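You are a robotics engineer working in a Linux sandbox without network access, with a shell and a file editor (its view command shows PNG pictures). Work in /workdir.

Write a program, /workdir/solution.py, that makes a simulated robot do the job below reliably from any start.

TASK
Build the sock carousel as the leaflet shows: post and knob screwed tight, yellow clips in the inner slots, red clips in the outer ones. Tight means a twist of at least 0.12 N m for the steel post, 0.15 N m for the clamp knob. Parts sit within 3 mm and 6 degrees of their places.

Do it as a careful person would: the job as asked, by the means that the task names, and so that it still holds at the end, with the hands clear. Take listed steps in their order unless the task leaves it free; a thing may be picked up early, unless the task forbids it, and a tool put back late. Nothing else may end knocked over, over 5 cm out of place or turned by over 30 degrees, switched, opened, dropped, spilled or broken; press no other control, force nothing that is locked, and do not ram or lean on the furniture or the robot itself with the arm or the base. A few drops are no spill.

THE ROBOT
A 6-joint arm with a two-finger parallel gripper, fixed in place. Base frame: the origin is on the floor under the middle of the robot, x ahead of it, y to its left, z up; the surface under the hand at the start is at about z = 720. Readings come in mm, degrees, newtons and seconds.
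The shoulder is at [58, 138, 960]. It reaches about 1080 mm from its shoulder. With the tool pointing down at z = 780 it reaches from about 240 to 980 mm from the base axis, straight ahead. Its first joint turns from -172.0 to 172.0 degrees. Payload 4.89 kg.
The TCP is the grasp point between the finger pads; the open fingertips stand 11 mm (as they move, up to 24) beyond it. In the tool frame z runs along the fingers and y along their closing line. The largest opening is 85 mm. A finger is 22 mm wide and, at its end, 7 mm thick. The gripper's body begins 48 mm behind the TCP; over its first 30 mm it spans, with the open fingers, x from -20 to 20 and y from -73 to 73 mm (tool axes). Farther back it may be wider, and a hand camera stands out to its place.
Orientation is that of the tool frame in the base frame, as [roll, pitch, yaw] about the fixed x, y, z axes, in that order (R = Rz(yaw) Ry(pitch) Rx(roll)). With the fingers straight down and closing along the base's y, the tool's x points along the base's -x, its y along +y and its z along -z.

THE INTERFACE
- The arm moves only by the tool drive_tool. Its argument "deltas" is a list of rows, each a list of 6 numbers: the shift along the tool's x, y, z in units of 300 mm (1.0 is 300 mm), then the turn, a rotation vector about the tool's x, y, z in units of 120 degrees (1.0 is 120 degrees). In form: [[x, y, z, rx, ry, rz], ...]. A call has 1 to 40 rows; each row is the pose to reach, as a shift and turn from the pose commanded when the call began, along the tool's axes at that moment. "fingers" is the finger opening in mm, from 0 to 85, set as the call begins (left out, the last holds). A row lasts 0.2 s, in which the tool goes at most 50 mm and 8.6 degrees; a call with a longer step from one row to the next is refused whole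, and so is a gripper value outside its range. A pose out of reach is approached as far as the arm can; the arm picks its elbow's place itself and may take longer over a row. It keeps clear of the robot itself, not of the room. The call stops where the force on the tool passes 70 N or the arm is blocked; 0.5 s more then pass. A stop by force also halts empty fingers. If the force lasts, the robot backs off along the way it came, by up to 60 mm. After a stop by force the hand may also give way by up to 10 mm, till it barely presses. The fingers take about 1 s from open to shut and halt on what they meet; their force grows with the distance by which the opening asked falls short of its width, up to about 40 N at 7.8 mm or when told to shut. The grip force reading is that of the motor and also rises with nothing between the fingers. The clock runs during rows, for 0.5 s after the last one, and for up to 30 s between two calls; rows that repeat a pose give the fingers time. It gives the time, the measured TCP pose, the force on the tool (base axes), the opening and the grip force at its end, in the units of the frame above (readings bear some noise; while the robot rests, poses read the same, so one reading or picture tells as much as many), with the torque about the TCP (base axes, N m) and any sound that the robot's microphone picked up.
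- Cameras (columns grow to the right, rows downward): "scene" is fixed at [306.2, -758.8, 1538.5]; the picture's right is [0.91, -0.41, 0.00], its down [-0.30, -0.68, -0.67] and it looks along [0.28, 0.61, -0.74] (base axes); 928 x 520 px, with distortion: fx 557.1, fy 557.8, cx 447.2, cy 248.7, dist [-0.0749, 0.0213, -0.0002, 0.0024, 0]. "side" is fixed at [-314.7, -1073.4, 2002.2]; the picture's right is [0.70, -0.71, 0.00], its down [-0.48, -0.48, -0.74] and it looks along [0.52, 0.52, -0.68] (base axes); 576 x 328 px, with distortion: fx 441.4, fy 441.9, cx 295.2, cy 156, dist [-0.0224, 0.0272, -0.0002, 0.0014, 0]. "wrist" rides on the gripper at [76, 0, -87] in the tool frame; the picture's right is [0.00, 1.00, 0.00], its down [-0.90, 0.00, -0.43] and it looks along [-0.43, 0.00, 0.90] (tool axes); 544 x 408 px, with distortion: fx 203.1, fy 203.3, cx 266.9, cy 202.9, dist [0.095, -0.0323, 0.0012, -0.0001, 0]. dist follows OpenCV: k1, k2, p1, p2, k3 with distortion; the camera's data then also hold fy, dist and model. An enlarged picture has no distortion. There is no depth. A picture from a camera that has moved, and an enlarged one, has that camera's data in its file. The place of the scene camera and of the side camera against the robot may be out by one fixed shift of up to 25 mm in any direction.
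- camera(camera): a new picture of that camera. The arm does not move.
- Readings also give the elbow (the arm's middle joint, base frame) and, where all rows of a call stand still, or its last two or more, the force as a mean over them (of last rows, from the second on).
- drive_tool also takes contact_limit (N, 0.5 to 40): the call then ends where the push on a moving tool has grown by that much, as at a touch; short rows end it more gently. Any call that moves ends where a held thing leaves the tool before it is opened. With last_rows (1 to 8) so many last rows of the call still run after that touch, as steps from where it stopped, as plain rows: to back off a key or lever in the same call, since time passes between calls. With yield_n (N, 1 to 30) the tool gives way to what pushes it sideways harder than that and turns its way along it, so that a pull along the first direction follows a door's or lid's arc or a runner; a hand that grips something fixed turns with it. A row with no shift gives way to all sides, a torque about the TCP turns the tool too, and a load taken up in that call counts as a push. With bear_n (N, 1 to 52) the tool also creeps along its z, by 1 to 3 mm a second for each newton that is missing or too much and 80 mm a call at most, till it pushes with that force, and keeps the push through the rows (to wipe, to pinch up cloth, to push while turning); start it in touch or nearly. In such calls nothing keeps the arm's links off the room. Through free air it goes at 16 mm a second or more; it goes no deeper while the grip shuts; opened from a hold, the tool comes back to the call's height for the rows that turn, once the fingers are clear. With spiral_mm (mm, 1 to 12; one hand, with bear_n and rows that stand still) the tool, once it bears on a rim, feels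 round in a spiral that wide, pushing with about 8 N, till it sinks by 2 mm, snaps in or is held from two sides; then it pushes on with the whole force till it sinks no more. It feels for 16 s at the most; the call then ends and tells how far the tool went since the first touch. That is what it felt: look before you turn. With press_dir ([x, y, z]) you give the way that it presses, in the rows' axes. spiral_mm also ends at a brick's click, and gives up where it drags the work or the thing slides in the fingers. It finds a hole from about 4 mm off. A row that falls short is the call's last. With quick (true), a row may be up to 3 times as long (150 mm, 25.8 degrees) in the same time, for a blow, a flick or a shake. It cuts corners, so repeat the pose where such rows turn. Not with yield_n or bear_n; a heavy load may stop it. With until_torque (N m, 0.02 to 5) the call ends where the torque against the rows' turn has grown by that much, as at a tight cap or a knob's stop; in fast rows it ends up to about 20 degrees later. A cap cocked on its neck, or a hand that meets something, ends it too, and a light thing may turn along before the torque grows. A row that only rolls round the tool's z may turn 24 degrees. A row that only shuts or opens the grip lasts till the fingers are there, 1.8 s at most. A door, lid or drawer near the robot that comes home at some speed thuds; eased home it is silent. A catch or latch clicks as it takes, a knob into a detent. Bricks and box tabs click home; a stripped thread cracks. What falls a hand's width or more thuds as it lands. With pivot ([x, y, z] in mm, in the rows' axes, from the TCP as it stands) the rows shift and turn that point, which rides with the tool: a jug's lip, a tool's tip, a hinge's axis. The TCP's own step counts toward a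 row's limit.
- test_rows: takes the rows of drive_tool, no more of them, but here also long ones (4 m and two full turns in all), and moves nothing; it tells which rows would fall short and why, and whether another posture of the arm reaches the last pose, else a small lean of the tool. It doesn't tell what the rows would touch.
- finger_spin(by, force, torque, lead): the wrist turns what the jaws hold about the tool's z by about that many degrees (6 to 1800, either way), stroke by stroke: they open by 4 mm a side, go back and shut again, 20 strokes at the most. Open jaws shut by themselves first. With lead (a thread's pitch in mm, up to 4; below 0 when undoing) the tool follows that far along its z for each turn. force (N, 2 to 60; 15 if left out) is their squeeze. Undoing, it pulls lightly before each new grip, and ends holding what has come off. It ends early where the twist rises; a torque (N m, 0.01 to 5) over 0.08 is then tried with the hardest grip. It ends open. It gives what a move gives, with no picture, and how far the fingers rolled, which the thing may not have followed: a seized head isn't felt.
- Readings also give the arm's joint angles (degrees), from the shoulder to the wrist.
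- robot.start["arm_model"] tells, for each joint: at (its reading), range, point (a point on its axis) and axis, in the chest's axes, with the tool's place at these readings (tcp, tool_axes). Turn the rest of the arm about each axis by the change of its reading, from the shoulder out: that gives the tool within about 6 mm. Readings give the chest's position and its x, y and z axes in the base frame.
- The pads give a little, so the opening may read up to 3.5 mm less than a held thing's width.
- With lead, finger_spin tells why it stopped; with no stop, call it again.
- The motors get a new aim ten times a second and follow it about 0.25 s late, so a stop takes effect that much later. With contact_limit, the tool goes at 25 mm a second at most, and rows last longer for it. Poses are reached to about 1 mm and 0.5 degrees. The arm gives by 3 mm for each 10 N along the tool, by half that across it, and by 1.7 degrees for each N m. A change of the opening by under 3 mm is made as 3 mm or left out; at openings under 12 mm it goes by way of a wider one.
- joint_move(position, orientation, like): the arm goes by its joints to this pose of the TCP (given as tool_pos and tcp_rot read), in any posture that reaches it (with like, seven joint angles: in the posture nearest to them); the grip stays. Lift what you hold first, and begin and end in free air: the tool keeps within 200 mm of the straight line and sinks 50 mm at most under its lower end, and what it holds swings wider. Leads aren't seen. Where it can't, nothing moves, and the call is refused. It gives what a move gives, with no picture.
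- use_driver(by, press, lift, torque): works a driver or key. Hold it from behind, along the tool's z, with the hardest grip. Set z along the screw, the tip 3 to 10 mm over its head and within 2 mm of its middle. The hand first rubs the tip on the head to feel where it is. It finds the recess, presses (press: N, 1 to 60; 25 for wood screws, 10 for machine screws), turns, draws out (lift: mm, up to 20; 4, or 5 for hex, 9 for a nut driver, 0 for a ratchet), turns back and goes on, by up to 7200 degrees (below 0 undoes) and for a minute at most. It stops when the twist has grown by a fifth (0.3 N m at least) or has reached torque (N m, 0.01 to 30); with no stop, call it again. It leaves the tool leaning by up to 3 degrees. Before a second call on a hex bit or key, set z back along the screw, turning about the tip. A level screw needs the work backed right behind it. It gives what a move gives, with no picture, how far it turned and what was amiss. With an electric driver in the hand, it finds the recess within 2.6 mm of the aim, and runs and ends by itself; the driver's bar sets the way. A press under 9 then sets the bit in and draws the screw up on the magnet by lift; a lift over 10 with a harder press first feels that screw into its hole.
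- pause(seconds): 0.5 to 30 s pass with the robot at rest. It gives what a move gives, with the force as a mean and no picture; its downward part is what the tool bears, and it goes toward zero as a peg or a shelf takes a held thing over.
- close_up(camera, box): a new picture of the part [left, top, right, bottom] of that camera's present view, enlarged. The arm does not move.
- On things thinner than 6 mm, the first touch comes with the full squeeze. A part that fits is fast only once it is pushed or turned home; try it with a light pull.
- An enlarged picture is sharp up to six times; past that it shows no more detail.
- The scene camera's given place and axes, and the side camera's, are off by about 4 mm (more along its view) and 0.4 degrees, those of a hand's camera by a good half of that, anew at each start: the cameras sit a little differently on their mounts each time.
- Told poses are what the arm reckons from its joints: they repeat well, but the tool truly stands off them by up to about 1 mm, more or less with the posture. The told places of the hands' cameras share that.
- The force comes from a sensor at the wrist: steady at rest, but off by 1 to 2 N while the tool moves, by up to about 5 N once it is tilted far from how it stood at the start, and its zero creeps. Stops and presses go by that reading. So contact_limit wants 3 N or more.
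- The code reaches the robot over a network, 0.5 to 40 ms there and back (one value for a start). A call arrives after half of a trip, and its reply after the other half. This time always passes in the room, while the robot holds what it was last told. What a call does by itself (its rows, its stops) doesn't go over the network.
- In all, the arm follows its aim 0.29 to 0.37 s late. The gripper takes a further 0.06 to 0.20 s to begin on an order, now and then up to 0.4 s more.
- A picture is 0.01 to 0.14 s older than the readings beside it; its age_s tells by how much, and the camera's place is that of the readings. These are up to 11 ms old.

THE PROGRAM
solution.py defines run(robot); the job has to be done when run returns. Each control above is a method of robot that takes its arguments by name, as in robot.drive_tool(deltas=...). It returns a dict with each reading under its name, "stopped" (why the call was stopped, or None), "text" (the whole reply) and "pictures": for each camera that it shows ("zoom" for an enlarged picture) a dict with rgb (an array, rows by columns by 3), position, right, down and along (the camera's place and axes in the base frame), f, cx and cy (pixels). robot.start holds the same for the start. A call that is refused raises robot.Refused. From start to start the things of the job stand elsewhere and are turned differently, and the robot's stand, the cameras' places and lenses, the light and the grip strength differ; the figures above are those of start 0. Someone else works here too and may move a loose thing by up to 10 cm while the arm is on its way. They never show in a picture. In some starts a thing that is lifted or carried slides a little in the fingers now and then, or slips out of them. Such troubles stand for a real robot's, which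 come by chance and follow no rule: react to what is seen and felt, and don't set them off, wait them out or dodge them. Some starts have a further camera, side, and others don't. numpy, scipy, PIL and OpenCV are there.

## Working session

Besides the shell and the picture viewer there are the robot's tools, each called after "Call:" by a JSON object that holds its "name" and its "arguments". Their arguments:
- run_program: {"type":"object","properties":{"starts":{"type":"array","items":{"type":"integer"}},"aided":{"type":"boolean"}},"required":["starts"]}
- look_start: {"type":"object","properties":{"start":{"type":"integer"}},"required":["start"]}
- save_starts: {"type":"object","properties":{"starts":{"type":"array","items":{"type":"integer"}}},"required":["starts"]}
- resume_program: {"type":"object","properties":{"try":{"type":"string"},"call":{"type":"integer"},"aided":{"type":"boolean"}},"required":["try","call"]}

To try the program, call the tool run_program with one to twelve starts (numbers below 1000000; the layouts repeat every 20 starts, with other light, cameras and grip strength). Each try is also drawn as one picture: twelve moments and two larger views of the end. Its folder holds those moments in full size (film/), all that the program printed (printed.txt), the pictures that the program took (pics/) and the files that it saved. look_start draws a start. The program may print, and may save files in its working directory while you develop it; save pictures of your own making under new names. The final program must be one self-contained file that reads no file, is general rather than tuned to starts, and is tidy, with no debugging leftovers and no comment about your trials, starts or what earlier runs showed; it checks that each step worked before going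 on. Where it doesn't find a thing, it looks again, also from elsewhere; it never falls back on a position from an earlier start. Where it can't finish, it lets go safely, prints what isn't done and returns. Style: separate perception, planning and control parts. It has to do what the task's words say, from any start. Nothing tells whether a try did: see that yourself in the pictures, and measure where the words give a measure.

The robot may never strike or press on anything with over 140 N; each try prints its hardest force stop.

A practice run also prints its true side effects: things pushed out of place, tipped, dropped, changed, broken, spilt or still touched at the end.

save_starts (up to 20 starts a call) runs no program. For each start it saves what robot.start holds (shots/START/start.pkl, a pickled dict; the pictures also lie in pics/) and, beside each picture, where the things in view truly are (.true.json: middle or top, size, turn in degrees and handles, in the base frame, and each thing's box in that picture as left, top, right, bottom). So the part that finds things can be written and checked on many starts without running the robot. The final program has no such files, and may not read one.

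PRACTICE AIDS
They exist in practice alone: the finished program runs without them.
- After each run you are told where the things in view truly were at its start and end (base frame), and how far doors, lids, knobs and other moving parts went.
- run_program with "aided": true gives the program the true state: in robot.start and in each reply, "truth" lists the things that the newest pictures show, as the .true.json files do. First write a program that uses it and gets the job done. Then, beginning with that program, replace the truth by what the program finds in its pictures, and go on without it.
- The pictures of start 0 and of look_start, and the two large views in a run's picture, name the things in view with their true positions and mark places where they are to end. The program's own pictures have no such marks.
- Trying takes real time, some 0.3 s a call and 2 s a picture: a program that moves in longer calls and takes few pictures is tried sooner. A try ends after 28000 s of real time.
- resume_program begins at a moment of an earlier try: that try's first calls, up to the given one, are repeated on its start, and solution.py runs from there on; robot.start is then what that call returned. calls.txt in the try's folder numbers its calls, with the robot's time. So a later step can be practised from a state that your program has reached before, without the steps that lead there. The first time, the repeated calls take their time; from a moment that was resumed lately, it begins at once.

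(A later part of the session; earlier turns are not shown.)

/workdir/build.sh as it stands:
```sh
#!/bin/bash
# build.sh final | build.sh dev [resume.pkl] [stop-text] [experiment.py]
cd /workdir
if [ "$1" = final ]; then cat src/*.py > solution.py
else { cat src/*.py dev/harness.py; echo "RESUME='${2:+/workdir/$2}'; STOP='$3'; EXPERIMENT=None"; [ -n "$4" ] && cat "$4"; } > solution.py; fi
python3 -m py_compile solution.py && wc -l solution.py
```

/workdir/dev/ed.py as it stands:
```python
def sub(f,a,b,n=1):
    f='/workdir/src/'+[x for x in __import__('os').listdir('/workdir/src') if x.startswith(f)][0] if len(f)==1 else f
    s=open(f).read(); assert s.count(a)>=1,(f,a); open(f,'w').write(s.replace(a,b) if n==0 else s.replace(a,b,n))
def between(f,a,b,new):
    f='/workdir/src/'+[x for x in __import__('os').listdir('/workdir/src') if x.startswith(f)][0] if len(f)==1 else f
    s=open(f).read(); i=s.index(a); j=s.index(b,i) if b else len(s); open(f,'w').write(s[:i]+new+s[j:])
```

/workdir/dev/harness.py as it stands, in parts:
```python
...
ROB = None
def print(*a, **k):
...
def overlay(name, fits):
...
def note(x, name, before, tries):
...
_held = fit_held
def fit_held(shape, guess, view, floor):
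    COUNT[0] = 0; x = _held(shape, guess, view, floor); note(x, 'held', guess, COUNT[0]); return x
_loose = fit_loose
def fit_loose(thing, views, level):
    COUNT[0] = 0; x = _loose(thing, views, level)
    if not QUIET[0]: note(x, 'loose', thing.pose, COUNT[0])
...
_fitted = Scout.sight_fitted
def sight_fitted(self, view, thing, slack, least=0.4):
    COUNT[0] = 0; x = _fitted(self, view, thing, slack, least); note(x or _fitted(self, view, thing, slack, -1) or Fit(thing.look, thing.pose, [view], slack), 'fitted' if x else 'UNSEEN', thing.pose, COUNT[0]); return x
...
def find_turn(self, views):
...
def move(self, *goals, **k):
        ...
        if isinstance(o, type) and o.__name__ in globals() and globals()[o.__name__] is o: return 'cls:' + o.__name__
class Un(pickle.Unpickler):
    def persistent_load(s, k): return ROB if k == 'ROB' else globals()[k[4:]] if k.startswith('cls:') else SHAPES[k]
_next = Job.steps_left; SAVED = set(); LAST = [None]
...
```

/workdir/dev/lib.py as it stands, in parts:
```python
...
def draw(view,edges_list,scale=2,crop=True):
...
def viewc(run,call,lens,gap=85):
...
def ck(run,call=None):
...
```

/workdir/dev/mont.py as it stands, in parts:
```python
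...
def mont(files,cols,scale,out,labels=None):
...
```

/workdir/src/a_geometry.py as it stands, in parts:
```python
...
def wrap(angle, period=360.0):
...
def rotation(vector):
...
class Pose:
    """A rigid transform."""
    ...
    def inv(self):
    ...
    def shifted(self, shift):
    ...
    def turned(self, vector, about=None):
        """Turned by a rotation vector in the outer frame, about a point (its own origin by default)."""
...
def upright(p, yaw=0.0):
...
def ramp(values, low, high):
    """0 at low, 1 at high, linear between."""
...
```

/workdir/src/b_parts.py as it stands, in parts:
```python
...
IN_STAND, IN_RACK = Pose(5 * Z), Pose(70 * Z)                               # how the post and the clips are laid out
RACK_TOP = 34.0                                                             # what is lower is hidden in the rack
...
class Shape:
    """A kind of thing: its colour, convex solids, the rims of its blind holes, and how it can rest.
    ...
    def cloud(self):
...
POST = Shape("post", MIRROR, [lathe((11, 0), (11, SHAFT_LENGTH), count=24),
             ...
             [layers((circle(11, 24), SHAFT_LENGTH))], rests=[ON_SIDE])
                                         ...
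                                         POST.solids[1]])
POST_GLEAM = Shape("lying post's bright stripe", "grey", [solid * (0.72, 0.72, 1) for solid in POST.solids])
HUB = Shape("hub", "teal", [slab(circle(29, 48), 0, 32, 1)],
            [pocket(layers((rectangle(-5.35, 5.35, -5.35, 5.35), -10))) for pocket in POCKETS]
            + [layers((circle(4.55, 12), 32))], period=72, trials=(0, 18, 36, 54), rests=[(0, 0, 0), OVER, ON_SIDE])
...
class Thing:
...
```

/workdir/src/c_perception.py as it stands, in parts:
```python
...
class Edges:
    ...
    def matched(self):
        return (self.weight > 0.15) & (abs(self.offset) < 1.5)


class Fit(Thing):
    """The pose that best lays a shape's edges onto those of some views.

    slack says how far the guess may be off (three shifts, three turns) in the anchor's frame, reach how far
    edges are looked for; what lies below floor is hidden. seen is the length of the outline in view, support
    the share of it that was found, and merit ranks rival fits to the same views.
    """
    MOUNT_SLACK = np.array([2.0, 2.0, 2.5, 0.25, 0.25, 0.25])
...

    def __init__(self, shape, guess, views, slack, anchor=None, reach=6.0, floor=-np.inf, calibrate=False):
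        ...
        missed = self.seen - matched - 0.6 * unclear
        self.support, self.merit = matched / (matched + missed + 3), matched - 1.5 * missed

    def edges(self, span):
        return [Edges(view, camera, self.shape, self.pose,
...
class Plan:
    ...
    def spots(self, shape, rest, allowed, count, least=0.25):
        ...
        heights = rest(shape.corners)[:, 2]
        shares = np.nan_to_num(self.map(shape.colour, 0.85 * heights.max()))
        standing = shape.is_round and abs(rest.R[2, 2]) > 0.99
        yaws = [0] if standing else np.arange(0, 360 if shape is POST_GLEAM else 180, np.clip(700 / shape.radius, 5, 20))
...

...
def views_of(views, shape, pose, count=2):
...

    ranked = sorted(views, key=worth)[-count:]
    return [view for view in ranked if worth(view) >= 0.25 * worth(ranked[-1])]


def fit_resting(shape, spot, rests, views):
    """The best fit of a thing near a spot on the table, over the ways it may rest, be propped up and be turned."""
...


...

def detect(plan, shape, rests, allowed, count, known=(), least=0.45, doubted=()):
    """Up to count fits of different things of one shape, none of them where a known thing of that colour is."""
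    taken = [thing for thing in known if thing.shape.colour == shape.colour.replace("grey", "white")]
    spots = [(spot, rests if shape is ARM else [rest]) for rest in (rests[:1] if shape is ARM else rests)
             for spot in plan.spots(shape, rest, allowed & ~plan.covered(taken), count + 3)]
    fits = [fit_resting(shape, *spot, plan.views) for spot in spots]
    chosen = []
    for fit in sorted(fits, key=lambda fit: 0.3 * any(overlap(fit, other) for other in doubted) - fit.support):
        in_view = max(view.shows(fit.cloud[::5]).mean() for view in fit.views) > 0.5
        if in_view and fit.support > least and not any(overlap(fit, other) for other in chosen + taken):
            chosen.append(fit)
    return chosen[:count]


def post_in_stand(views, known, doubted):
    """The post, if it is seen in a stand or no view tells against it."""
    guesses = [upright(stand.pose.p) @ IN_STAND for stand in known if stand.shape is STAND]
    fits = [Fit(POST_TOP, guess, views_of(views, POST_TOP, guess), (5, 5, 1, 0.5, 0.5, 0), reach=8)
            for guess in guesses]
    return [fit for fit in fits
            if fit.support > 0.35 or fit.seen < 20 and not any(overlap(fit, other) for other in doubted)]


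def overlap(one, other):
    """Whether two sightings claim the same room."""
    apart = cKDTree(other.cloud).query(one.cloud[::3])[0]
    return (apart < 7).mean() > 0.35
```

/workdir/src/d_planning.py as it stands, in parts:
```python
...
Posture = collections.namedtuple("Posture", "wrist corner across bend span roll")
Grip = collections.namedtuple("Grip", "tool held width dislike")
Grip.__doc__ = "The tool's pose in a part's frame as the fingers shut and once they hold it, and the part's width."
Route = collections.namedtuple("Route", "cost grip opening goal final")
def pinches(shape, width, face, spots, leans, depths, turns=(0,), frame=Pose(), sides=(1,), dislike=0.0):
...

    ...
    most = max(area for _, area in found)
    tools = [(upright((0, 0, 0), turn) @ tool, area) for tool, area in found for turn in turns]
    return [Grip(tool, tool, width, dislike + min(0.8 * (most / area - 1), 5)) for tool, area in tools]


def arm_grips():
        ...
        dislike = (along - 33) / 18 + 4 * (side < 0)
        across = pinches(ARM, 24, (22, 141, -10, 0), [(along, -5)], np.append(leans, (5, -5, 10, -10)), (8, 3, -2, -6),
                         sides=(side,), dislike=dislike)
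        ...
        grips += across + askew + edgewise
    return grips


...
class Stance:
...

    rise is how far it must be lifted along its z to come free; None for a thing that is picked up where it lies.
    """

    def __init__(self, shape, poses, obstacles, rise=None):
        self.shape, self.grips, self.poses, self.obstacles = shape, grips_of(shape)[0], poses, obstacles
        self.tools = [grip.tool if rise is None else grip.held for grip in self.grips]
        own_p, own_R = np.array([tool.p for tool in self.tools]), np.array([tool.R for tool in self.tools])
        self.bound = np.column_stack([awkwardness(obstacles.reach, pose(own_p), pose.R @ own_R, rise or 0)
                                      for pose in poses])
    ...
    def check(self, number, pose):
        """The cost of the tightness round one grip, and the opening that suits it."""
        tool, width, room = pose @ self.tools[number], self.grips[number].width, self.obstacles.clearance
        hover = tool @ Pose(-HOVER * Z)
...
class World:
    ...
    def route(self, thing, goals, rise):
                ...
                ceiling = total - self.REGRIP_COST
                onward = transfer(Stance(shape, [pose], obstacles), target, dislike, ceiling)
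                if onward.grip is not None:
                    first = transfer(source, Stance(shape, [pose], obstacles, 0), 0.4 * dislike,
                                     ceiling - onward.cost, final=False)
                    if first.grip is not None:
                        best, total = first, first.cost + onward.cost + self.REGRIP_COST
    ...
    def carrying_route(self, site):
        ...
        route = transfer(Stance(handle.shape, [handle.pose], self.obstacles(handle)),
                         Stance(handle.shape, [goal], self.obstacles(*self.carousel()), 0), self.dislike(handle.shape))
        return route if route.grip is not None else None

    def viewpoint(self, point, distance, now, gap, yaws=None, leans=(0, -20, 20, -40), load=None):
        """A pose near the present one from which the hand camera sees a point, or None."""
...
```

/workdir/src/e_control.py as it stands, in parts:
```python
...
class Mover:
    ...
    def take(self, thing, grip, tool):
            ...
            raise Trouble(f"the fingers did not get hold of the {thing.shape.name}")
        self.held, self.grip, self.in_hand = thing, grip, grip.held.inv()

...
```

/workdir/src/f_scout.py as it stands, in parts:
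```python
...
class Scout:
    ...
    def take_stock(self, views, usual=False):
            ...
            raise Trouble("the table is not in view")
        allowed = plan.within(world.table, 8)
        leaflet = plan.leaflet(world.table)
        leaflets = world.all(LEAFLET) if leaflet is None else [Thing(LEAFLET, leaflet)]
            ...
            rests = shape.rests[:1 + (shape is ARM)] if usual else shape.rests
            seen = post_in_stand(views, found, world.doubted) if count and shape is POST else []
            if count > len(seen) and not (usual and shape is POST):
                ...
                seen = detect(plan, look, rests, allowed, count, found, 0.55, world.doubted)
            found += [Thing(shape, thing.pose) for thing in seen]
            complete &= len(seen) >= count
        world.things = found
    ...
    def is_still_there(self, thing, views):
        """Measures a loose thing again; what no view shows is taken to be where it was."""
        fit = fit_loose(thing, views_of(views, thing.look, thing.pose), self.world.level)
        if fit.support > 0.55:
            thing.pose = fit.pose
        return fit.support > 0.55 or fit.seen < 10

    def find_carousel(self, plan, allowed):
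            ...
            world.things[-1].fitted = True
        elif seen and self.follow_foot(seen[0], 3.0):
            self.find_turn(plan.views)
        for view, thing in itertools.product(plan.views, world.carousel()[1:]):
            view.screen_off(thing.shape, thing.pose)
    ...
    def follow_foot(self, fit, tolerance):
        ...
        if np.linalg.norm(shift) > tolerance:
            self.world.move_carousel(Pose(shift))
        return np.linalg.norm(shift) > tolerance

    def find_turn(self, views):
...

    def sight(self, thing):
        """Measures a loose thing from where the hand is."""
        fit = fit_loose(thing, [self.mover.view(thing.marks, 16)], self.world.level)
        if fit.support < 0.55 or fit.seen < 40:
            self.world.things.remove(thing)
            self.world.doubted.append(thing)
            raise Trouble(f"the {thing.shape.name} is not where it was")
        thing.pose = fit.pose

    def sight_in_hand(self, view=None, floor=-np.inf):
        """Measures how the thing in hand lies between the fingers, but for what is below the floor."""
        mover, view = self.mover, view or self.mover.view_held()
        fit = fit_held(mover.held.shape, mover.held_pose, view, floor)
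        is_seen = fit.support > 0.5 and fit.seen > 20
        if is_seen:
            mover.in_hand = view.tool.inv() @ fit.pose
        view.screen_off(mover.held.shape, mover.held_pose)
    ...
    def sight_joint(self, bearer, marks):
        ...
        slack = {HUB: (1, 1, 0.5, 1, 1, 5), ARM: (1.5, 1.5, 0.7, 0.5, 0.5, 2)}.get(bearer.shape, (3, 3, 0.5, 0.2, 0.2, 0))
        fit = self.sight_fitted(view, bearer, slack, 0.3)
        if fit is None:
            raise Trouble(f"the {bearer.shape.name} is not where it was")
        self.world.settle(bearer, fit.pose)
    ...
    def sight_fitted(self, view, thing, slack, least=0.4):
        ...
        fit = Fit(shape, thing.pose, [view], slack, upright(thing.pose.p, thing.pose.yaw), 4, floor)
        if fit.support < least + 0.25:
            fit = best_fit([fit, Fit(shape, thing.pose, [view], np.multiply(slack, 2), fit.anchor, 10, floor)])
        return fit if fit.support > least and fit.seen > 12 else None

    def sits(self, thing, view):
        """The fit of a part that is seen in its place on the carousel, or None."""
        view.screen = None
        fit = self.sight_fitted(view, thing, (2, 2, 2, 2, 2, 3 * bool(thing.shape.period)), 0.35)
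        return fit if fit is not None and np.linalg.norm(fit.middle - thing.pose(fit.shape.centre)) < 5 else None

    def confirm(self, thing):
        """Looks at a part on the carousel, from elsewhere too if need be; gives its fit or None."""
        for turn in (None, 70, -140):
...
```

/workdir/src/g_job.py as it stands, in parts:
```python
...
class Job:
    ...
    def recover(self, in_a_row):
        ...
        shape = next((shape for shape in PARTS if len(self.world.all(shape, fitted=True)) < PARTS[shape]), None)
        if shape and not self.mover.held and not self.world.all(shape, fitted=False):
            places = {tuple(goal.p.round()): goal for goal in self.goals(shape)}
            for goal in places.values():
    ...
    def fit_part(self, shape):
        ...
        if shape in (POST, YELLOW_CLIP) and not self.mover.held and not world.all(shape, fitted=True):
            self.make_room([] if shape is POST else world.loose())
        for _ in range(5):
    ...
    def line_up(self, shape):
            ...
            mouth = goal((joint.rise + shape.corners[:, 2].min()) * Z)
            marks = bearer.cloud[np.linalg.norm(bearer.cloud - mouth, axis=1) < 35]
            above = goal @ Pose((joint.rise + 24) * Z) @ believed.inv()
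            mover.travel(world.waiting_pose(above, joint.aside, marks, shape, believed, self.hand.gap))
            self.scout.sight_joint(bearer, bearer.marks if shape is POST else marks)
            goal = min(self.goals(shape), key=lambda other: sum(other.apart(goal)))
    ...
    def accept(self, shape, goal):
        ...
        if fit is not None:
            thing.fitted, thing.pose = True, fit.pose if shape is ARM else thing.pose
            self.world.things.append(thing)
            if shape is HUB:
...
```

```bash
cd /workdir && cat dev/t_stock.py; cat dev/t_plan.py 2>/dev/null | head -70; nproc; free -g | head -2
```

```text
exec(open('/workdir/dev/lib.py').read())
# take_stock offline on the saved surveys of run 008
class M: held=None; hand=None
for k in map(int,sys.argv[1:]):
    t0=time.time()
    lens=Lens(); vs=[viewf(f,lens) for f in sorted(glob.glob(f'/workdir/runs/008_start{k}/pics/*zoom.png'))]
    lens.balance(vs); w=World(None); s=Scout.__new__(Scout); s.world=w; s.mover=M; s.lens=lens
    truth=json.load(open(f'/workdir/runs/008_start{k}/truth.json'))
    for usual in (True,True):
        r=s.take_stock(vs,usual); out=[]
        for t in w.loose():
            c=t.middle; u=min(truth,key=lambda t:np.linalg.norm(c-t['centre'])); d=np.linalg.norm(c-u['centre'])
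            if t.shape is ARM or (d>8 and t.shape not in (POST,KNOB,RED_CLIP)): out.append('%s d%.0f y%.0f t%.0f/%.0f'%(t.shape.name[:3],d,wrap(t.pose.yaw-u['yaw'],t.shape.period or 360),t.pose.tilt,u['tilt']))
        print(k,r,len(w.loose()),out,'%.1fs'%(time.time()-t0)); t0=time.time()
exec(open('/workdir/dev/lib.py').read())
for sh in (FOOT,POST,HUB,COVER,KNOB,ARM,YELLOW_CLIP):
    t=time.time(); print(sh.name,len(grips_of(sh)[0]),len(sh.cloud),'%.1fs'%(time.time()-t))
class R: pass
for k in map(int,sys.argv[1:]):
    rob=R(); rob.start=pickle.load(open(f'/workdir/shots/{k}/start.pkl','rb'))
    job=Job(rob); w=job.world
    vs=[viewf(f,job.hand.lens) for f in sorted(glob.glob(f'/workdir/runs/008_start{k}/pics/*zoom.png'))]
    job.hand.lens.balance(vs); t=time.time(); print('start',k,job.scout.take_stock(vs,True),'%.1fs'%(time.time()-t),'foot r',np.hypot(*w.all(FOOT)[0].pose.p[:2]).round())
    for sh,n in PARTS.items():
        foot=w.all(FOOT)[0].pose.p
        for th in sorted(w.all(sh,False),key=lambda t:np.linalg.norm(t.middle-foot)):
            t=time.time(); goals=job.goals(sh); r=w.route(th,goals,JOINTS[sh].rise)
            if r is None: print('  ',sh.name,'NONE r=%.0f'%np.hypot(*th.middle[:2]),'%.1fs'%(time.time()-t)); th.pose=goals[0]
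            else:
                a,b=th.pose@r.grip.tool,r.goal@r.grip.held
                if r.cost>4 or not r.final or time.time()-t>1: print('  ',sh.name,'r=%.0f'%np.hypot(*th.middle[:2]),'cost %.1f'%r.cost,r.grip.tool.p.round(),'lean %.0f/%.0f j6 %.0f/%.0f'%(180-a.tilt,180-b.tilt,w.reach.roll(a),w.reach.roll(b)),r.opening,'' if r.final else 'VIA tilt %.0f'%r.goal.tilt,'%.1fs'%(time.time()-t))
                th.pose=r.goal if r.final else goals[0]
            th.fitted=True
2
               total        used        free      shared  buff/cache   available
Mem:               3           0           3           0           0           3
```

```bash
cd /workdir && grep -h " loose " runs/01[5-7]*/log.txt | sed -E 's/.*loose (.*) sup ([0-9.]+) n.*/\1 \2/' | awk '{s=$NF; $NF=""; k=$0; n[k]++; if(s<0.8)a[k]++; if(s<0.85)b[k]++; if(s<0.9)c[k]++} END{for(k in n) print k, n[k], "<.8:",a[k]+0, "<.85:",b[k]+0,"<.9:",c[k]+0}'
grep -h " fitted " runs/01[5-7]*/log.txt | sed -E 's/.*fitted (.*) sup ([0-9.]+) n.*/\1 \2/' | awk '{s=$NF; $NF=""; k=$0; n[k]++; if(s<0.5)a[k]++; if(s<0.65)b[k]++; if(s<0.8)c[k]++} END{for(k in n) print "fitted",k, n[k], "<.5:",a[k]+0, "<.65:",b[k]+0,"<.8:",c[k]+0}'
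grep -h " held " runs/01[5-7]*/log.txt | grep sup | sed -E 's/.*held (.*) sup ([0-9.]+) n.*/\1 \2/' | awk '{s=$NF; $NF=""; k=$0; n[k]++; if(s<0.6)a[k]++; if(s<0.7)b[k]++; if(s<0.8)c[k]++} END{for(k in n) print "held",k, n[k], "<.6:",a[k]+0, "<.7:",b[k]+0,"<.8:",c[k]+0}'
awk -F'[][ ]' '$2>=108 && $2<=135' runs/017_start23/log.txt | cut -c1-150 | head -40
```

```text
post's top  5 <.8: 0 <.85: 0 <.9: 0
lying post's bright stripe  9 <.8: 9 <.85: 9 <.9: 9
arm  44 <.8: 8 <.85: 11 <.9: 13
hub  3 <.8: 0 <.85: 0 <.9: 0
fitted post's top  14 <.5: 0 <.65: 0 <.8: 0
fitted foot  5 <.5: 0 <.65: 0 <.8: 0
fitted arm  15 <.5: 0 <.65: 0 <.8: 0
fitted hub  69 <.5: 16 <.65: 47 <.8: 56
held post  11 <.6: 0 <.7: 0 <.8: 0
held arm  108 <.6: 4 <.7: 15 <.8: 38
held hub  6 <.6: 0 <.7: 0 <.8: 0
[109 226s]    loose arm sup 0.92 n322 shift [ -0.9  -4.7 -26.3] turn [ 42.1 170.8 -32.3] tries 2
[109 226s]    route arm [447.  137.8 755.2] yaw 76.1 tilt 10.4 cost 0.5 at [32.  0. 11.] lean 5/5 j6 -68/5 open 38  0.0s
[111 233s]    loose arm sup 0.99 n343 shift [ 0.6  4.8 26.3] turn [ 42.4 171.9 -32.6] tries 2
[111 233s]    route arm [446.9 136.2 746.4] yaw 76.2 tilt 169.4 cost 14.3 at [ 41.   0. -19.] lean 41/60 j6 135/-31 open 38 VIA [546.   44.4 724.3] ya
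[113 241s]    loose arm sup 0.95 n324 shift [ -0.5  -4.8 -26.5] turn [ 42.3 171.5 -32.4] tries 2
[113 241s]    route arm [790.6 262.7 774.1] yaw 117.7 tilt 17.4 cost 1.3 at [29.  0. 16.] lean 8/10 j6 -103/5 open 38  0.1s
[115 248s]    loose arm sup 0.95 n334 shift [-1.4 -0.9  0.6] turn [-2.8  4.8 -1.7] tries 2
[116 252s]    move err [ 0.09 -0.29  0.18] F [0.  0.  0.3] gap 37.4
[119 255s]    held arm sup 0.90 n193 shift [-0.3 -0.  -1.1] turn [-0.3  0.4  0.2] tries 1
[121 261s]    held arm sup 0.70 n140 shift [-0.1  0.2  4.9] turn [-0.2 -1.5  0.2] tries 37
[121 261s]    fitted hub sup 0.84 n157 shift [-3.2  1.1  0.1] turn [-1.2 -1.4  5.2] tries 1
[123 265s]    stop: stopped in row 9: the 
[123 265s]    move err [-0.73  0.08  4.6 ] F [0.6 0.6 0.1] gap 24.1
[125 266s]    held arm sup 0.66 n159 shift [ 1.2 -0.4 -0.8] turn [-0.5 -0.8  0.2] tries 37
[128 269s]    fitted arm sup 0.81 n317 shift [ 0.9 -1.5 -2. ] turn [ 0.7  0.9 -0.4] tries 1
[128 269s] STEP fit the arm
[128 269s]    route arm [447.1 137.9 755.1] yaw 76.1 tilt 10.4 cost 0.7 at [32.  0. 11.] lean 6/5 j6 -68/-70 open 38  0.0s
[130 273s]    loose arm sup 0.99 n339 shift [-0.3  0.1  0.8] turn [ 0.1  1.3 -0.2] tries 2
[131 277s]    move err [ 0.24 -0.14  0.26] F [0.  0.2 0.6] gap 38.9
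[134 280s]    held arm sup 0.98 n168 shift [ 0.5 -0.  -0.6] turn [-0.3  0.8 -0.1] tries 1
```

```bash
cd /workdir && for r in 015_start5 017_start22 017_start23 017_start38; do echo $r; grep -h " fitted hub" runs/$r/log.txt | sed -E 's/^\[([0-9]+) .*sup ([0-9.]+) n([0-9]+).*/\1:\2(\3)/' | tr '\n' ' '; echo; done; python3 - <<'E'
import sys,glob,cv2
sys.path.insert(0,'/workdir/dev')
from mont import mont
import re
fs=[]
for r in ('017_start23','017_start38'):
    cs=[int(re.match(r'\[(\d+)',l).group(1)) for l in open(f'/workdir/runs/{r}/log.txt') if ' fitted hub' in l and float(re.search(r'sup ([\d.]+)',l).group(1))<0.65]
    for c in cs[::max(1,len(cs)//4)][:4]: fs+=glob.glob(f'/workdir/runs/{r}/o{c:04d}*')[:1]
mont([cv2.imread(f) for f in fs],4,0.7,'/tmp/v/a.png',[f[-20:-4] for f in fs])
E
```

```text
015_start5

017_start22
93:0.97(432) 120:0.91(187) 126:0.92(198) 142:0.92(162) 158:0.94(122) 177:0.91(71) 180:0.91(91) 183:0.70(26) 229:0.75(21) 
017_start23
73:0.98(436) 82:0.94(76) 121:0.84(157) 136:0.83(146) 151:0.75(124) 157:0.75(129) 203:0.66(106) 
017_start38
137:0.98(425) 146:0.97(87) 177:0.77(201) 200:0.35(159) 206:0.47(168) 212:0.65(169) 218:0.61(167) 236:0.59(166) 242:0.60(169) 248:0.61(172) 254:0.63(176) 286:0.66(111) 302:0.53(99) 308:0.50(96) 310:0.57(112) 316:0.56(109) 322:0.51(109) 342:0.55(116) 344:0.43(68) 352:0.38(68) 354:0.41(80) 360:0.42(74) 362:0.42(71) 368:0.40(72) 399:0.65(156) 405:0.64(152) 411:0.64(157) 417:0.64(160) 448:0.54(141) 454:0.54(139) 460:0.54(142) 466:0.55(143) 497:0.57(149) 503:0.55(158) 510:0.58(173) 512:0.61(164) 519:0.59(156) 551:0.49(122) 553:0.55(132) 559:0.54(132) 566:0.50(139) 574:0.54(135) 576:0.50(110) 578:0.54(135) 609:0.57(93) 611:0.57(85) 613:0.47(104) 619:0.48(101) 621:0.42(106) 623:0.38(97) 631:0.48(92) 639:0.48(90) 641:0.48(101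) 
```

View /tmp/v/a.png

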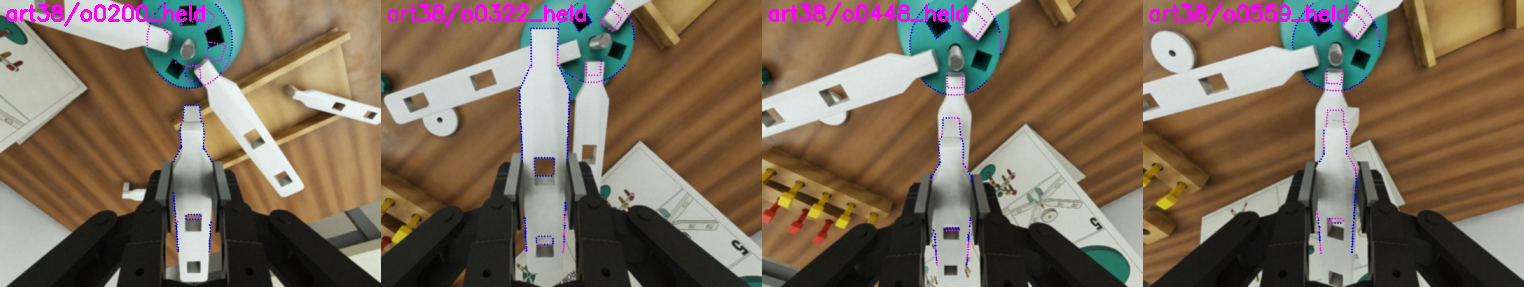

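```bash
cd /workdir && cp -r src src_017 && cat > /tmp/e1.py <<'E'
exec(open('dev/ed.py').read())
# ---- parts
sub('b','''POST_GLEAM = Shape("lying post's bright stripe", "grey", [solid * (0.72, 0.72, 1) for solid in POST.solids])
''','''POST_GLEAM = Shape("lying post's bright stripe", "grey", [solid * (0.72, 0.72, 1) for solid in POST.solids])
POST_TOP.rests, POST_GLEAM.rests = [Pose()], POST.rests
''')
# ---- perception
sub('c','''    the share of it that was found, and merit ranks rival fits to the same views.
''','''    the share of it that was found (less if all lies on one side), and merit ranks rival fits to the same views.
''')
sub('c','''        self.support, self.merit = matched / (matched + missed + 3), matched - 1.5 * missed
''','''        self.support, self.merit = matched / (matched + missed + 3), matched - 1.5 * missed
        self.support *= 1 - 0.5 * ramp(min(edges.lopsidedness for edges in self.found), 0.45, 0.8)
''')
sub('c','''        return (self.weight > 0.15) & (abs(self.offset) < 1.5)
''','''        return (self.weight > 0.15) & (abs(self.offset) < 1.5)

    @property
    def lopsidedness(self):
        return np.linalg.norm(self.normals[self.matched].mean(0) - self.normals.mean(0)) if self.matched.any() else 1.0
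''')
sub('c','''        shares = np.nan_to_num(self.map(shape.colour, 0.85 * heights.max()))
''','''        shares = np.nan_to_num(self.map(shape.colour, heights.min() if shape is POST_TOP else 0.85 * heights.max()))
''')
between('c','def fit_resting(','def fit_held(','''def resting_poses(shape, spot, rests):
    """The poses of a thing on a spot, over some ways to rest and the turns that look alike from afar."""
    return [spot @ upright((0, 0, 0), turn) @ rest for rest in rests
            for turn in (shape.trials if rest.tilt < 15 else (0, 90, 180, 270) if shape.radius < 35 else (0, 180))]


def fit_resting(shape, spot, rests, views):
    """The best fit of a thing near a spot on the table; a long thing may be propped up on something."""
    views = views_of(views, shape, spot @ rests[0])
    floor = spot.p[2] + RACK_TOP if rests[0] is IN_RACK else -np.inf
    slack = {ARM: (15, 15, 15, 2, 12, 15), POST_GLEAM: (15, 15, 15, 10, 10, 15)}.get(shape, (15, 15, 1, 0.5, 0.5, 15))
    fits = [Fit(shape, guess, views, slack, reach=10, floor=floor) for lift in (0, 18)[:1 + (slack[2] > 1)]
            for guess in resting_poses(shape, spot.shifted(lift * Z), rests)]
    return best_fit([fit for fit in fits if fit.cloud[:, 2].min() > spot.p[2] - 9] or fits)


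def fit_loose(thing, views):
    """A new measure of a loose thing, near where it was seen."""
    shape, pose = thing.look, thing.pose
    floor = pose.p[2] - IN_RACK.p[2] + RACK_TOP if shape in CLIP_SLOTS and pose.tilt < 30 else -np.inf
    slack = (8, 8, 4, 2, 4, 8) if shape is ARM else (8, 8, 1.5, 1, 1, 8 * bool(shape.period or pose.tilt > 30))
    best = Fit(shape, pose, views, slack, reach=7, floor=floor)
    if best.support < 0.85:
        guesses = [pose.turned(turn * pose.R[:, 2], about=thing.middle) for turn in shape.trials]
        best = best_fit([best] + [Fit(shape, guess, views, slack, reach=12, floor=floor) for guess in guesses])
    return best


def fit_anyhow(first, views, level):
    """Goes on from a first fit, with views from two sides, to a thing that may lie any way up and on anything."""
    shape, pose = first.shape, first.pose
    if shape is ARM:
        guesses = [pose @ Pose().turned(roll * X, about=-5 * Z) for roll in range(30, 360, 30)]
        guesses += [guess.turned(180 * Z, about=first.middle) for guess in guesses[2::3] + [pose]]
    else:
        rests = [rest for rest in shape.rests if rest is not IN_RACK]
        guesses = [guess for lift in (0, 13)
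                   for guess in resting_poses(shape, upright((*first.middle[:2], level + lift), pose.yaw), rests)]
    fits = [Fit(shape, guess, views, (12, 12, 12, 12, 12, 12), reach=12) for guess in guesses]
    again = [Fit(shape, pose, views, (10, 10, 10, 8, 8, 8), reach=reach, floor=first.floor) for reach in (5, 14)]
    best = best_fit(again + [fit for fit in fits if fit.cloud[:, 2].min() > level - 6])
    return best if best.merit > best_fit(again).merit + 0.03 * best.seen else best_fit(again)


''')
between('c','def detect(','def overlap(','''def detect(plan, shape, rests, allowed, count, known=(), least=0.45, doubted=()):
    """Up to count fits of different things of one shape, none of them where a known thing of that colour is."""
    taken = [thing for thing in known if thing.shape.colour == shape.colour.replace("grey", "white")]
    spots = [(spot, rests if shape is ARM else [rest]) for rest in (rests[:1] if shape is ARM else rests)
             for spot in plan.spots(shape, rest, allowed & ~plan.covered(taken), count + 3)]
    chosen = []
    for fit in ranked([fit_resting(shape, *spot, plan.views) for spot in spots], doubted):
        in_view = max(view.shows(fit.cloud[::5]).mean() for view in fit.views) > 0.5
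        if in_view and fit.support > least and not any(overlap(fit, other) for other in chosen + taken):
            chosen.append(fit)
    return chosen[:count]


def detect_post(plan, allowed, known, doubted, anywhere):
    """The post: in a stand if no view tells against that, or else standing or lying anywhere."""
    guesses = [upright(stand.pose.p) @ IN_STAND for stand in known if stand.shape is STAND]
    fits = [Fit(POST_TOP, guess, views_of(plan.views, POST_TOP, guess), (5, 5, 1, 0.5, 0.5, 0), reach=8)
            for guess in guesses]
    fits = [fit for fit in fits
            if fit.support > 0.35 or fit.seen < 20 and not any(overlap(fit, other) for other in doubted)]
    if anywhere and not fits:
        fits = [fit for look in (POST_TOP, POST_GLEAM)
                for fit in detect(plan, look, look.rests, allowed, 1, known, 0.5, doubted)]
    return ranked(fits, doubted)[:1]


def ranked(fits, doubted):
    """The likeliest first; those in a place where a close look has found nothing come late."""
    return sorted(fits, key=lambda fit: 0.3 * any(overlap(fit, other) for other in doubted) - fit.support)


''')
sub('c','''    ranked = sorted(views, key=worth)[-count:]
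    return [view for view in ranked if worth(view) >= 0.25 * worth(ranked[-1])]''','''    best = sorted(views, key=worth)[-count:]
    return [view for view in best if worth(view) >= 0.25 * worth(best[-1])]''')
# ---- planning
between('d','        across = pinches(ARM, 24','    return grips\n','''        grips += pinches(ARM, 24, (22, 141, -10, 0), [(along, -5)], np.append(leans, (5, -5, 10, -10)), (8, 3, -2, -6),
                         sides=(side,), dislike=dislike)
        grips += pinches(ARM, 10, (22, 141, -12, 12), [(along, 0)], leans, (9, 2), sides=(side,),
                         frame=Pose(-5 * Z, rotation(90 * X)), dislike=dislike + 4)
''')
sub('d','''Grip = collections.namedtuple("Grip", "tool held width dislike")
Grip.__doc__ = "The tool's pose in a part's frame as the fingers shut and once they hold it, and the part's width."''','''Grip = collections.namedtuple("Grip", "tool width dislike")
Grip.__doc__ = "The tool's pose in a part's frame, the part's width there, and what speaks against this grip."''')
sub('d','''    tools = [(upright((0, 0, 0), turn) @ tool, area) for tool, area in found for turn in turns]
    return [Grip(tool, tool, width, dislike + min(0.8 * (most / area - 1), 5)) for tool, area in tools]''','''    return [Grip(upright((0, 0, 0), turn) @ tool, width, dislike + min(0.8 * (most / area - 1), 5))
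            for tool, area in found for turn in turns]''')
sub('d','''    rise is how far it must be lifted along its z to come free; None for a thing that is picked up where it lies.
''','''    rise is how far it must be lifted to come free.
''')
sub('d','''obstacles, rise=None):''','''obstacles, rise=0):''')
sub('d','''        self.tools = [grip.tool if rise is None else grip.held for grip in self.grips]
        own_p, own_R = np.array([tool.p for tool in self.tools]), np.array([tool.R for tool in self.tools])
''','''        own_p, own_R = np.array([grip.tool.p for grip in self.grips]), np.array([grip.tool.R for grip in self.grips])
''')
sub('d','own_R, rise or 0)','own_R, rise)')
sub('d','pose @ self.tools[number], self','pose @ self.grips[number].tool, self')
sub('d','''                onward = transfer(Stance(shape, [pose], obstacles), target, dislike, ceiling)
                if onward.grip is not None:
                    first = transfer(source, Stance(shape, [pose], obstacles, 0), 0.4 * dislike,
                                     ceiling - onward.cost, final=False)
''','''                layover = Stance(shape, [pose], obstacles)
                onward = transfer(layover, target, dislike, ceiling)
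                if onward.grip is not None:
                    first = transfer(source, layover, 0.4 * dislike, ceiling - onward.cost, final=False)
''')
sub('d','self.obstacles(*self.carousel()), 0), self','self.obstacles(*self.carousel())), self')
sub('e','grip.held.inv()','grip.tool.inv()')
sub('dev/harness.py','r.grip.held','r.grip.tool')
sub('d','''    def viewpoint(self''','''    def side_step(self, tool, gap):
        """A pose beside the given one with a free way to it, or None."""
        obstacles = self.obstacles()
        for side in (95, -95, 55, -55):
            way = [tool @ Pose(share * np.array([0, side, -25])) for share in (0.35, 0.7, 1)]
            if all(self.reach.reaches(pose, 4) and obstacles.clearance(pose, gap) > 8 for pose in way):
                return way[-1]
        return None

    def viewpoint(self''')
# ---- scout
sub('f','''        allowed = plan.within(world.table, 8)
''','''        allowed = plan.within(world.table, 8) & (np.linalg.norm(plan.grid - world.reach.base[:2], axis=2) < 1170)
''')
between('f','            seen = post_in_stand(','            found += [Thing(shape, thing.pose) for thing in seen]\n            complete','''            seen = ([] if count < 1 else detect_post(plan, allowed, found, world.doubted, not usual) if shape is POST
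                    else detect(plan, shape, rests, allowed, count, found, 0.55, world.doubted))
''')
sub('f','views_of(views, thing.look, thing.pose), self.world.level)','views_of(views, thing.look, thing.pose))')
sub('f','''        elif seen and self.follow_foot(seen[0], 3.0):
            self.find_turn(plan.views)
''','''        elif seen:
            self.follow_foot(seen[0], 3.0)
            self.find_turn(plan.views)
''')
sub('f','''            self.world.move_carousel(Pose(shift))
        return np.linalg.norm(shift) > tolerance
''','''            self.world.move_carousel(Pose(shift))
''')
between('f','    def sight(self, thing):','    def sight_in_hand(','''    def sight(self, thing):
        """Measures a loose thing from where the hand is, and from the side too if its attitude is in doubt."""
        margin, here = 10 + 0.2 * thing.look.radius, self.hand.tool
        views = [self.mover.view(thing.marks, margin)]
        fit = fit_loose(thing, views)
        if (fit.support < 0.8 or thing.shape is ARM) and (aside := self.world.side_step(here, self.hand.gap)):
            self.hand.move(aside)
            fit = fit_anyhow(fit, [self.mover.view(thing.marks, margin)] + views, self.world.level)
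            self.hand.move(here)
        if fit.support < 0.55 or fit.seen < 40:
            self.world.things.remove(thing)
            self.world.doubted.append(thing)
            raise Trouble(f"the {thing.shape.name} is not where it was")
        thing.pose = fit.pose

''')
sub('f','''        fit = self.sight_fitted(view, bearer, slack, 0.3)
        if fit is None:
''','''        fit = self.sight_fitted(view, bearer, slack, 0.65 if bearer.shape is HUB else 0.35)
        if fit is None or bearer.shape is HUB and abs(wrap(fit.pose.yaw - bearer.pose.yaw)) > 20:
''')
sub('f','''        if fit.support < least + 0.25:
            fit = best_fit([fit, Fit(shape, thing.pose, [view], np.multiply(slack, 2), fit.anchor, 10, floor)])
''','''        if fit.support < least + 0.2:
            fit = best_fit([fit] + [Fit(shape, thing.pose.turned(turn * Z), [view], np.multiply(slack, 2), fit.anchor,
                                        10, floor) for turn in (0, 14, -14, 28, -28)[:5 if shape is HUB else 1]])
''')
between('f','    def sits(','    def confirm(','''    def sits(self, thing, view):
        """The fit of a part that is seen in its place on the carousel, or None; an arm may droop from its peg."""
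        view.screen, is_arm = None, thing.shape is ARM
        fit = self.sight_fitted(view, thing, (2, 2, 2, 2, 2 + 2 * is_arm, 3 * bool(thing.shape.period)))
        point = thing.look.centre * (not is_arm)
        return fit if fit is not None and np.linalg.norm(fit.pose(point) - thing.pose(point)) < 5.5 else None

''')
sub('f','slack, least=0.4):','slack, least=0.35):')
# ---- job
sub('g','''            self.make_room([] if shape is POST else world.loose())''','''            self.make_room(world.all(COVER) + world.all(KNOB) if shape is POST else world.loose())''')
sub('g','''            marks = bearer.cloud[np.linalg.norm(bearer.cloud - mouth, axis=1) < 35]
''','''            marks = bearer.cloud[np.linalg.norm(bearer.cloud - mouth, axis=1) < 35]
            marks = bearer.marks if shape is POST else marks
''')
sub('g','self.scout.sight_joint(bearer, bearer.marks if shape is POST else marks)','self.scout.sight_joint(bearer, marks)')
sub('g','''            thing.fitted, thing.pose = True, fit.pose if shape is ARM else thing.pose
''','''            thing.fitted, thing.pose = True, upright(goal.p, fit.pose.yaw) if shape is ARM else thing.pose
''')
sub('g','''        if shape and not self.mover.held and not self.world.all(shape, fitted=False):
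''','''        if shape and not self.mover.held and (in_a_row > 2 or len(self.world.all(shape)) < PARTS[shape]):
''')
# ---- harness
sub('dev/harness.py','''def fit_loose(thing, views, level):
    COUNT[0] = 0; x = _loose(thing, views, level)''','''_anyhow = fit_anyhow
def fit_anyhow(first, views, level):
    COUNT[0] = 0; x = _anyhow(first, views, level); FITS.clear(); note(x, 'anyhow', first.pose, COUNT[0]); overlay('anyside', [Fit(x.shape, x.pose, views[:1], (.1,) * 6, reach=1, floor=x.floor)]); return x
def fit_loose(thing, views):
    COUNT[0] = 0; x = _loose(thing, views)''')
sub('dev/harness.py','slack, least=0.4):','slack, least=0.35):')
E
python3 /tmp/e1.py && ./build.sh dev '' 'fit the post' && cat > /tmp/t1.py <<'E'
exec(open('/workdir/dev/lib.py').read())
def stock(run,ckc,calls,gap=85):
    job=ck(run,ckc); w=job.world; w.doubted=[]
    vs=[viewc(run,c,job.hand.lens,gap) for c in calls]; old=list(w.things); t=time.time()
    r=job.scout.take_stock(vs,True) or job.scout.take_stock(vs)
    print(run,r,'%.1fs'%(time.time()-t),dict(collections.Counter(t.shape.name for t in w.loose())))
    for x in w.loose():
        if x not in old: print('  new',x.shape.name,x.pose.p,x.pose.yaw,x.pose.tilt)
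stock('017_start29',39,range(41,52,2))
E
python3 /tmp/t1.py; grep -n "new arm\|stock" runs/017_start23/log.txt runs/017_start38/log.txt | cut -c1-130 | head -20
```

```text
2122 solution.py
runs/017_start23/log.txt:2:[12 17s]    stock True {'post': 1, 'hub': 1, 'arm': 5, 'cover': 1, 'knob': 1, 'yellow clip': 5, 'red cl
runs/017_start23/log.txt:3:[20 40s]    stock True {'post': 1, 'hub': 1, 'arm': 5, 'cover': 1, 'knob': 1, 'yellow clip': 5, 'red cl
runs/017_start23/log.txt:50:[105 211s]    stock True {'arm': 5, 'cover': 1, 'knob': 1, 'yellow clip': 5, 'red clip': 5} 4.9s level
runs/017_start23/log.txt:51:[105 211s]      new arm [1162.2 -698.9  757.1] yaw 77.7 tilt 11.6
runs/017_start23/log.txt:112:[194 384s]    stock True {'arm': 2, 'cover': 1, 'knob': 1, 'yellow clip': 5, 'red clip': 5} 4.0s leve
runs/017_start23/log.txt:131:[232 453s]    stock True {'cover': 1, 'knob': 1, 'yellow clip': 5, 'red clip': 5, 'arm': 1} 3.5s leve
runs/017_start23/log.txt:139:[254 492s]    stock True {'cover': 1, 'knob': 1, 'yellow clip': 5, 'red clip': 5, 'arm': 1} 4.1s leve
runs/017_start23/log.txt:146:[276 532s]    stock True {'cover': 1, 'knob': 1, 'yellow clip': 5, 'red clip': 5, 'arm': 1} 4.0s leve
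runs/017_start23/log.txt:153:[298 572s]    stock True {'cover': 1, 'knob': 1, 'yellow clip': 5, 'red clip': 5, 'arm': 1} 3.6s leve
runs/017_start23/log.txt:160:[320 611s]    stock True {'cover': 1, 'knob': 1, 'yellow clip': 5, 'red clip': 5, 'arm': 1} 3.6s leve
runs/017_start23/log.txt:168:[342 650s]    stock True {'cover': 1, 'knob': 1, 'yellow clip': 5, 'red clip': 5, 'arm': 1} 4.0s leve
runs/017_start38/log.txt:2:[12 17s]    stock True {'post': 1, 'hub': 1, 'arm': 5, 'cover': 1, 'knob': 1, 'yellow clip': 5, 'red cl
runs/017_start38/log.txt:3:[20 41s]    stock True {'post': 1, 'hub': 1, 'arm': 5, 'cover': 1, 'knob': 1, 'yellow clip': 5, 'red cl
runs/017_start38/log.txt:19:[51 108s]    stock False {'arm': 5, 'cover': 1, 'knob': 1, 'yellow clip': 5, 'red clip': 5} 4.3s level
runs/017_start38/log.txt:20:[51 108s]    stock False {'arm': 5, 'cover': 1, 'knob': 1, 'yellow clip': 5, 'red clip': 5} 5.0s level
runs/017_start38/log.txt:21:[63 135s]    stock True {'arm': 5, 'cover': 1, 'knob': 1, 'yellow clip': 5, 'red clip': 5, 'hub': 1} 6
runs/017_start38/log.txt:29:[84 175s]    stock True {'arm': 5, 'cover': 1, 'knob': 1, 'yellow clip': 5, 'red clip': 5, 'hub': 1, '
runs/017_start38/log.txt:74:[169 338s]    stock True {'arm': 5, 'cover': 1, 'knob': 1, 'yellow clip': 5, 'red clip': 5} 5.0s level
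runs/017_start38/log.txt:75:[169 338s]      new arm [966.8 496.8 744.9] yaw 0.1 tilt 179.8
runs/017_start38/log.txt:116:[234 452s]    stock True {'arm': 3, 'cover': 1, 'knob': 1, 'yellow clip': 5, 'red clip': 5} 3.7s leveTraceback (most recent call last):
  File "/tmp/t1.py", line 9, in <module>
    stock('017_start29',39,range(41,52,2))
    ~~~~~^^^^^^^^^^^^^^^^^^^^^^^^^^^^^^^^^
  File "/tmp/t1.py", line 3, in stock
    job=ck(run,ckc); w=job.world; w.doubted=[]
  File "<string>", line 34, in ck
TypeError: Grip.__new__() takes 4 positional arguments but 5 were given
```

```bash
cd /workdir && python3 - <<'E'
exec(open('dev/ed.py').read())
sub('dev/lib.py','''class Un(pickle.Unpickler):
    def persistent_load(s,k): return None if k=='ROB' else''','''class OldGrip:
    def __new__(c,*a): return Grip(a[0],*a[-2:])
class Un(pickle.Unpickler):
    def persistent_load(s,k): return None if k=='ROB' else OldGrip if k=='cls:Grip' else''')
sub('dev/harness.py','''class Un(pickle.Unpickler):
    def persistent_load(s, k): return ROB if k == 'ROB' else''','''class OldGrip:
    def __new__(c, *a): return Grip(a[0], *a[-2:])
class Un(pickle.Unpickler):
    def persistent_load(s, k): return ROB if k == 'ROB' else OldGrip if k == 'cls:Grip' else''')
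E
cat >> /tmp/t1.py <<'E'
stock('017_start38',157,range(159,170,2))
stock('017_start23',93,range(95,106,2))
E
ls runs/017_start38/ck* runs/017_start23/ck* | tr '\n' ' ' | sed 's/runs.017_start..\///g'; python3 /tmp/t1.py;  sed -n 14,30p runs/017_start38/log.txt | cut -c1-170
```

```text
ck0000.pkl ck0020.pkl ck0034.pkl ck0060.pkl ck0074.pkl ck0093.pkl ck0105.pkl ck0128.pkl ck0143.pkl ck0164.pkl ck0182.pkl ck0194.pkl ck0210.pkl ck0220.pkl ck0232.pkl ck0242.pkl ck0254.pkl ck0264.pkl ck0276.pkl ck0286.pkl ck0298.pkl ck0308.pkl ck0320.pkl ck0330.pkl ck0342.pkl ck0352.pkl ck0353.pkl ck0000.pkl ck0020.pkl ck0039.pkl ck0063.pkl ck0065.pkl ck0084.pkl ck0098.pkl ck0124.pkl ck0138.pkl ck0157.pkl ck0169.pkl ck0184.pkl ck0222.pkl ck0234.pkl ck0258.pkl ck0277.pkl ck0293.pkl ck0328.pkl ck0340.pkl ck0372.pkl ck0391.pkl ck0421.pkl ck0440.pkl ck0470.pkl ck0489.pkl ck0524.pkl ck0543.pkl ck0582.pkl ck0601.pkl ck0645.pkl ck0653.pkl 017_start29 True 9.8s {'hub': 1, 'arm': 5, 'cover': 1, 'knob': 1, 'yellow clip': 5, 'red clip': 5, 'post': 1}
  new post [ 799.55 -319.03  718.72] -0.32958029293060975 0.12116537560200949
017_start38 False 10.0s {'arm': 4, 'cover': 1, 'knob': 1, 'yellow clip': 5, 'red clip': 5}
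017_start23 False 10.0s {'arm': 4, 'cover': 1, 'knob': 1, 'yellow clip': 5, 'red clip': 5}
[37 84s]    held post sup 0.94 n212 shift [-0.3 -0.2 -0.4] turn [-0.   0.4 -0.1] tries 1
[39 89s]    held post sup 0.96 n152 shift [-1.5  1.2 -0. ] turn [0.1 0.1 0.1] tries 1
[39 89s]    UNSEEN foot sup 0.00 n0 shift [0. 0. 0.] turn [0. 0. 0.] tries 4
[39 89s] Trying again, since the foot is not where it was.
[51 108s]    again hub [672.5 -75.6 718.9] yaw 12.8 tilt 0.0 sup 0.35 n17
[51 108s]    stock False {'arm': 5, 'cover': 1, 'knob': 1, 'yellow clip': 5, 'red clip': 5} 4.3s level 719.0
[51 108s]    stock False {'arm': 5, 'cover': 1, 'knob': 1, 'yellow clip': 5, 'red clip': 5} 5.0s level 719.0
[63 135s]    stock True {'arm': 5, 'cover': 1, 'knob': 1, 'yellow clip': 5, 'red clip': 5, 'hub': 1} 6.8s level 719.0
[63 135s]      new hub [672.3 -75.4 718.3] yaw 12.9 tilt 0.0
[65 146s]    held post sup 0.93 n142 shift [ 0.  -0.  -0.1] turn [0.9 0.4 0.1] tries 1
[65 146s]    UNSEEN foot sup 0.00 n0 shift [0. 0. 0.] turn [0. 0. 0.] tries 4
[65 146s] Trying again, since the foot is not where it was.
[67 150s]    held post sup 0.90 n218 shift [0.2 0.5 0.1] turn [-0.1 -0.1  0. ] tries 1
[69 153s]    stop: stopped in row 9: the 
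[69 153s]    move err [0.15 0.08 1.77] F [-0.9  0.  -0.2] gap 21.9
[84 175s]    stock True {'arm': 5, 'cover': 1, 'knob': 1, 'yellow clip': 5, 'red clip': 5, 'hub': 1, 'post': 1} 3.9s level 719.0
[84 175s]    route post [660.1 375.4 718.3] yaw 150.0 tilt 0.4 cost 0.0 at [  0.   0. 162.] lean 0/0 j6 6/0 open 22  0.0s
```

```bash
cd /workdir && sed -i 's/return fit.support > 0.55 or fit.seen < 10/return fit.support > 0.55 or fit.seen < 30/' src/f_scout.py && cat > /tmp/t2.py <<'E'
exec(open('/workdir/dev/lib.py').read())
ims=[]
def test(run,ckc,calls,near):
    job=ck(run,ckc); w=job.world
    vs=[viewc(run,c,job.hand.lens,38) for c in calls]
    th=min(w.all(ARM,False),key=lambda t:np.linalg.norm(t.pose.p[:2]-near))
    for flip in (0,180):
        t=time.time(); th2=Thing(ARM,th.pose@Pose().turned(flip*X,about=-5*Z))
        f=fit_loose(th2,vs[-1:]); g=fit_anyhow(f,vs,w.level)
        print(run,calls,'first %.2f tilt %.0f'%(f.support,f.pose.tilt),'-> %.2f merit %.0f/%d'%(g.support,g.merit,g.seen),g.pose.p,'tilt %.1f'%g.pose.tilt,'%.1fs'%(time.time()-t))
    for v,e in zip(vs,g.found): ims.append(cv2.resize(draw(v,[e],1,False),(544,408)))
test('017_start22',165,(169,171),(378,242))
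test('017_start22',165,(167,169),(378,242))
test('017_start23',105,(109,111),(447,137))
test('017_start23',105,(111,113),(447,137))
mont(ims,4,0.7,'/tmp/v/a.png')
E
python3 /tmp/t2.py
```

```text
017_start22 (169, 171) first 0.83 tilt 9 -> 0.97 merit 574/611 [380.82 238.86 721.43] tilt 161.8 0.7s
017_start22 (169, 171) first 0.80 tilt 171 -> 0.98 merit 579/613 [380.82 238.88 721.48] tilt 161.9 0.6s
017_start22 (167, 169) first 0.82 tilt 10 -> 0.97 merit 567/613 [380.85 238.97 721.41] tilt 161.8 0.6s
017_start22 (167, 169) first 0.82 tilt 169 -> 0.97 merit 567/612 [380.85 238.97 721.46] tilt 161.9 0.6s
017_start23 (109, 111) first 0.99 tilt 11 -> 0.96 merit 598/660 [447.17 137.92 755.75] tilt 10.4 0.6s
017_start23 (109, 111) first 0.98 tilt 169 -> 0.95 merit 587/685 [446.98 136.24 745.91] tilt 169.5 0.6s
017_start23 (111, 113) first 0.96 tilt 10 -> 0.98 merit 627/661 [447.17 138.01 755.45] tilt 10.4 0.7s
017_start23 (111, 113) first 0.92 tilt 170 -> 0.98 merit 627/661 [447.17 138.01 755.45] tilt 10.4 0.6s
```

```bash
cd /workdir && ./build.sh dev '' 'fit the post'
```

```text
2124 solution.py
```

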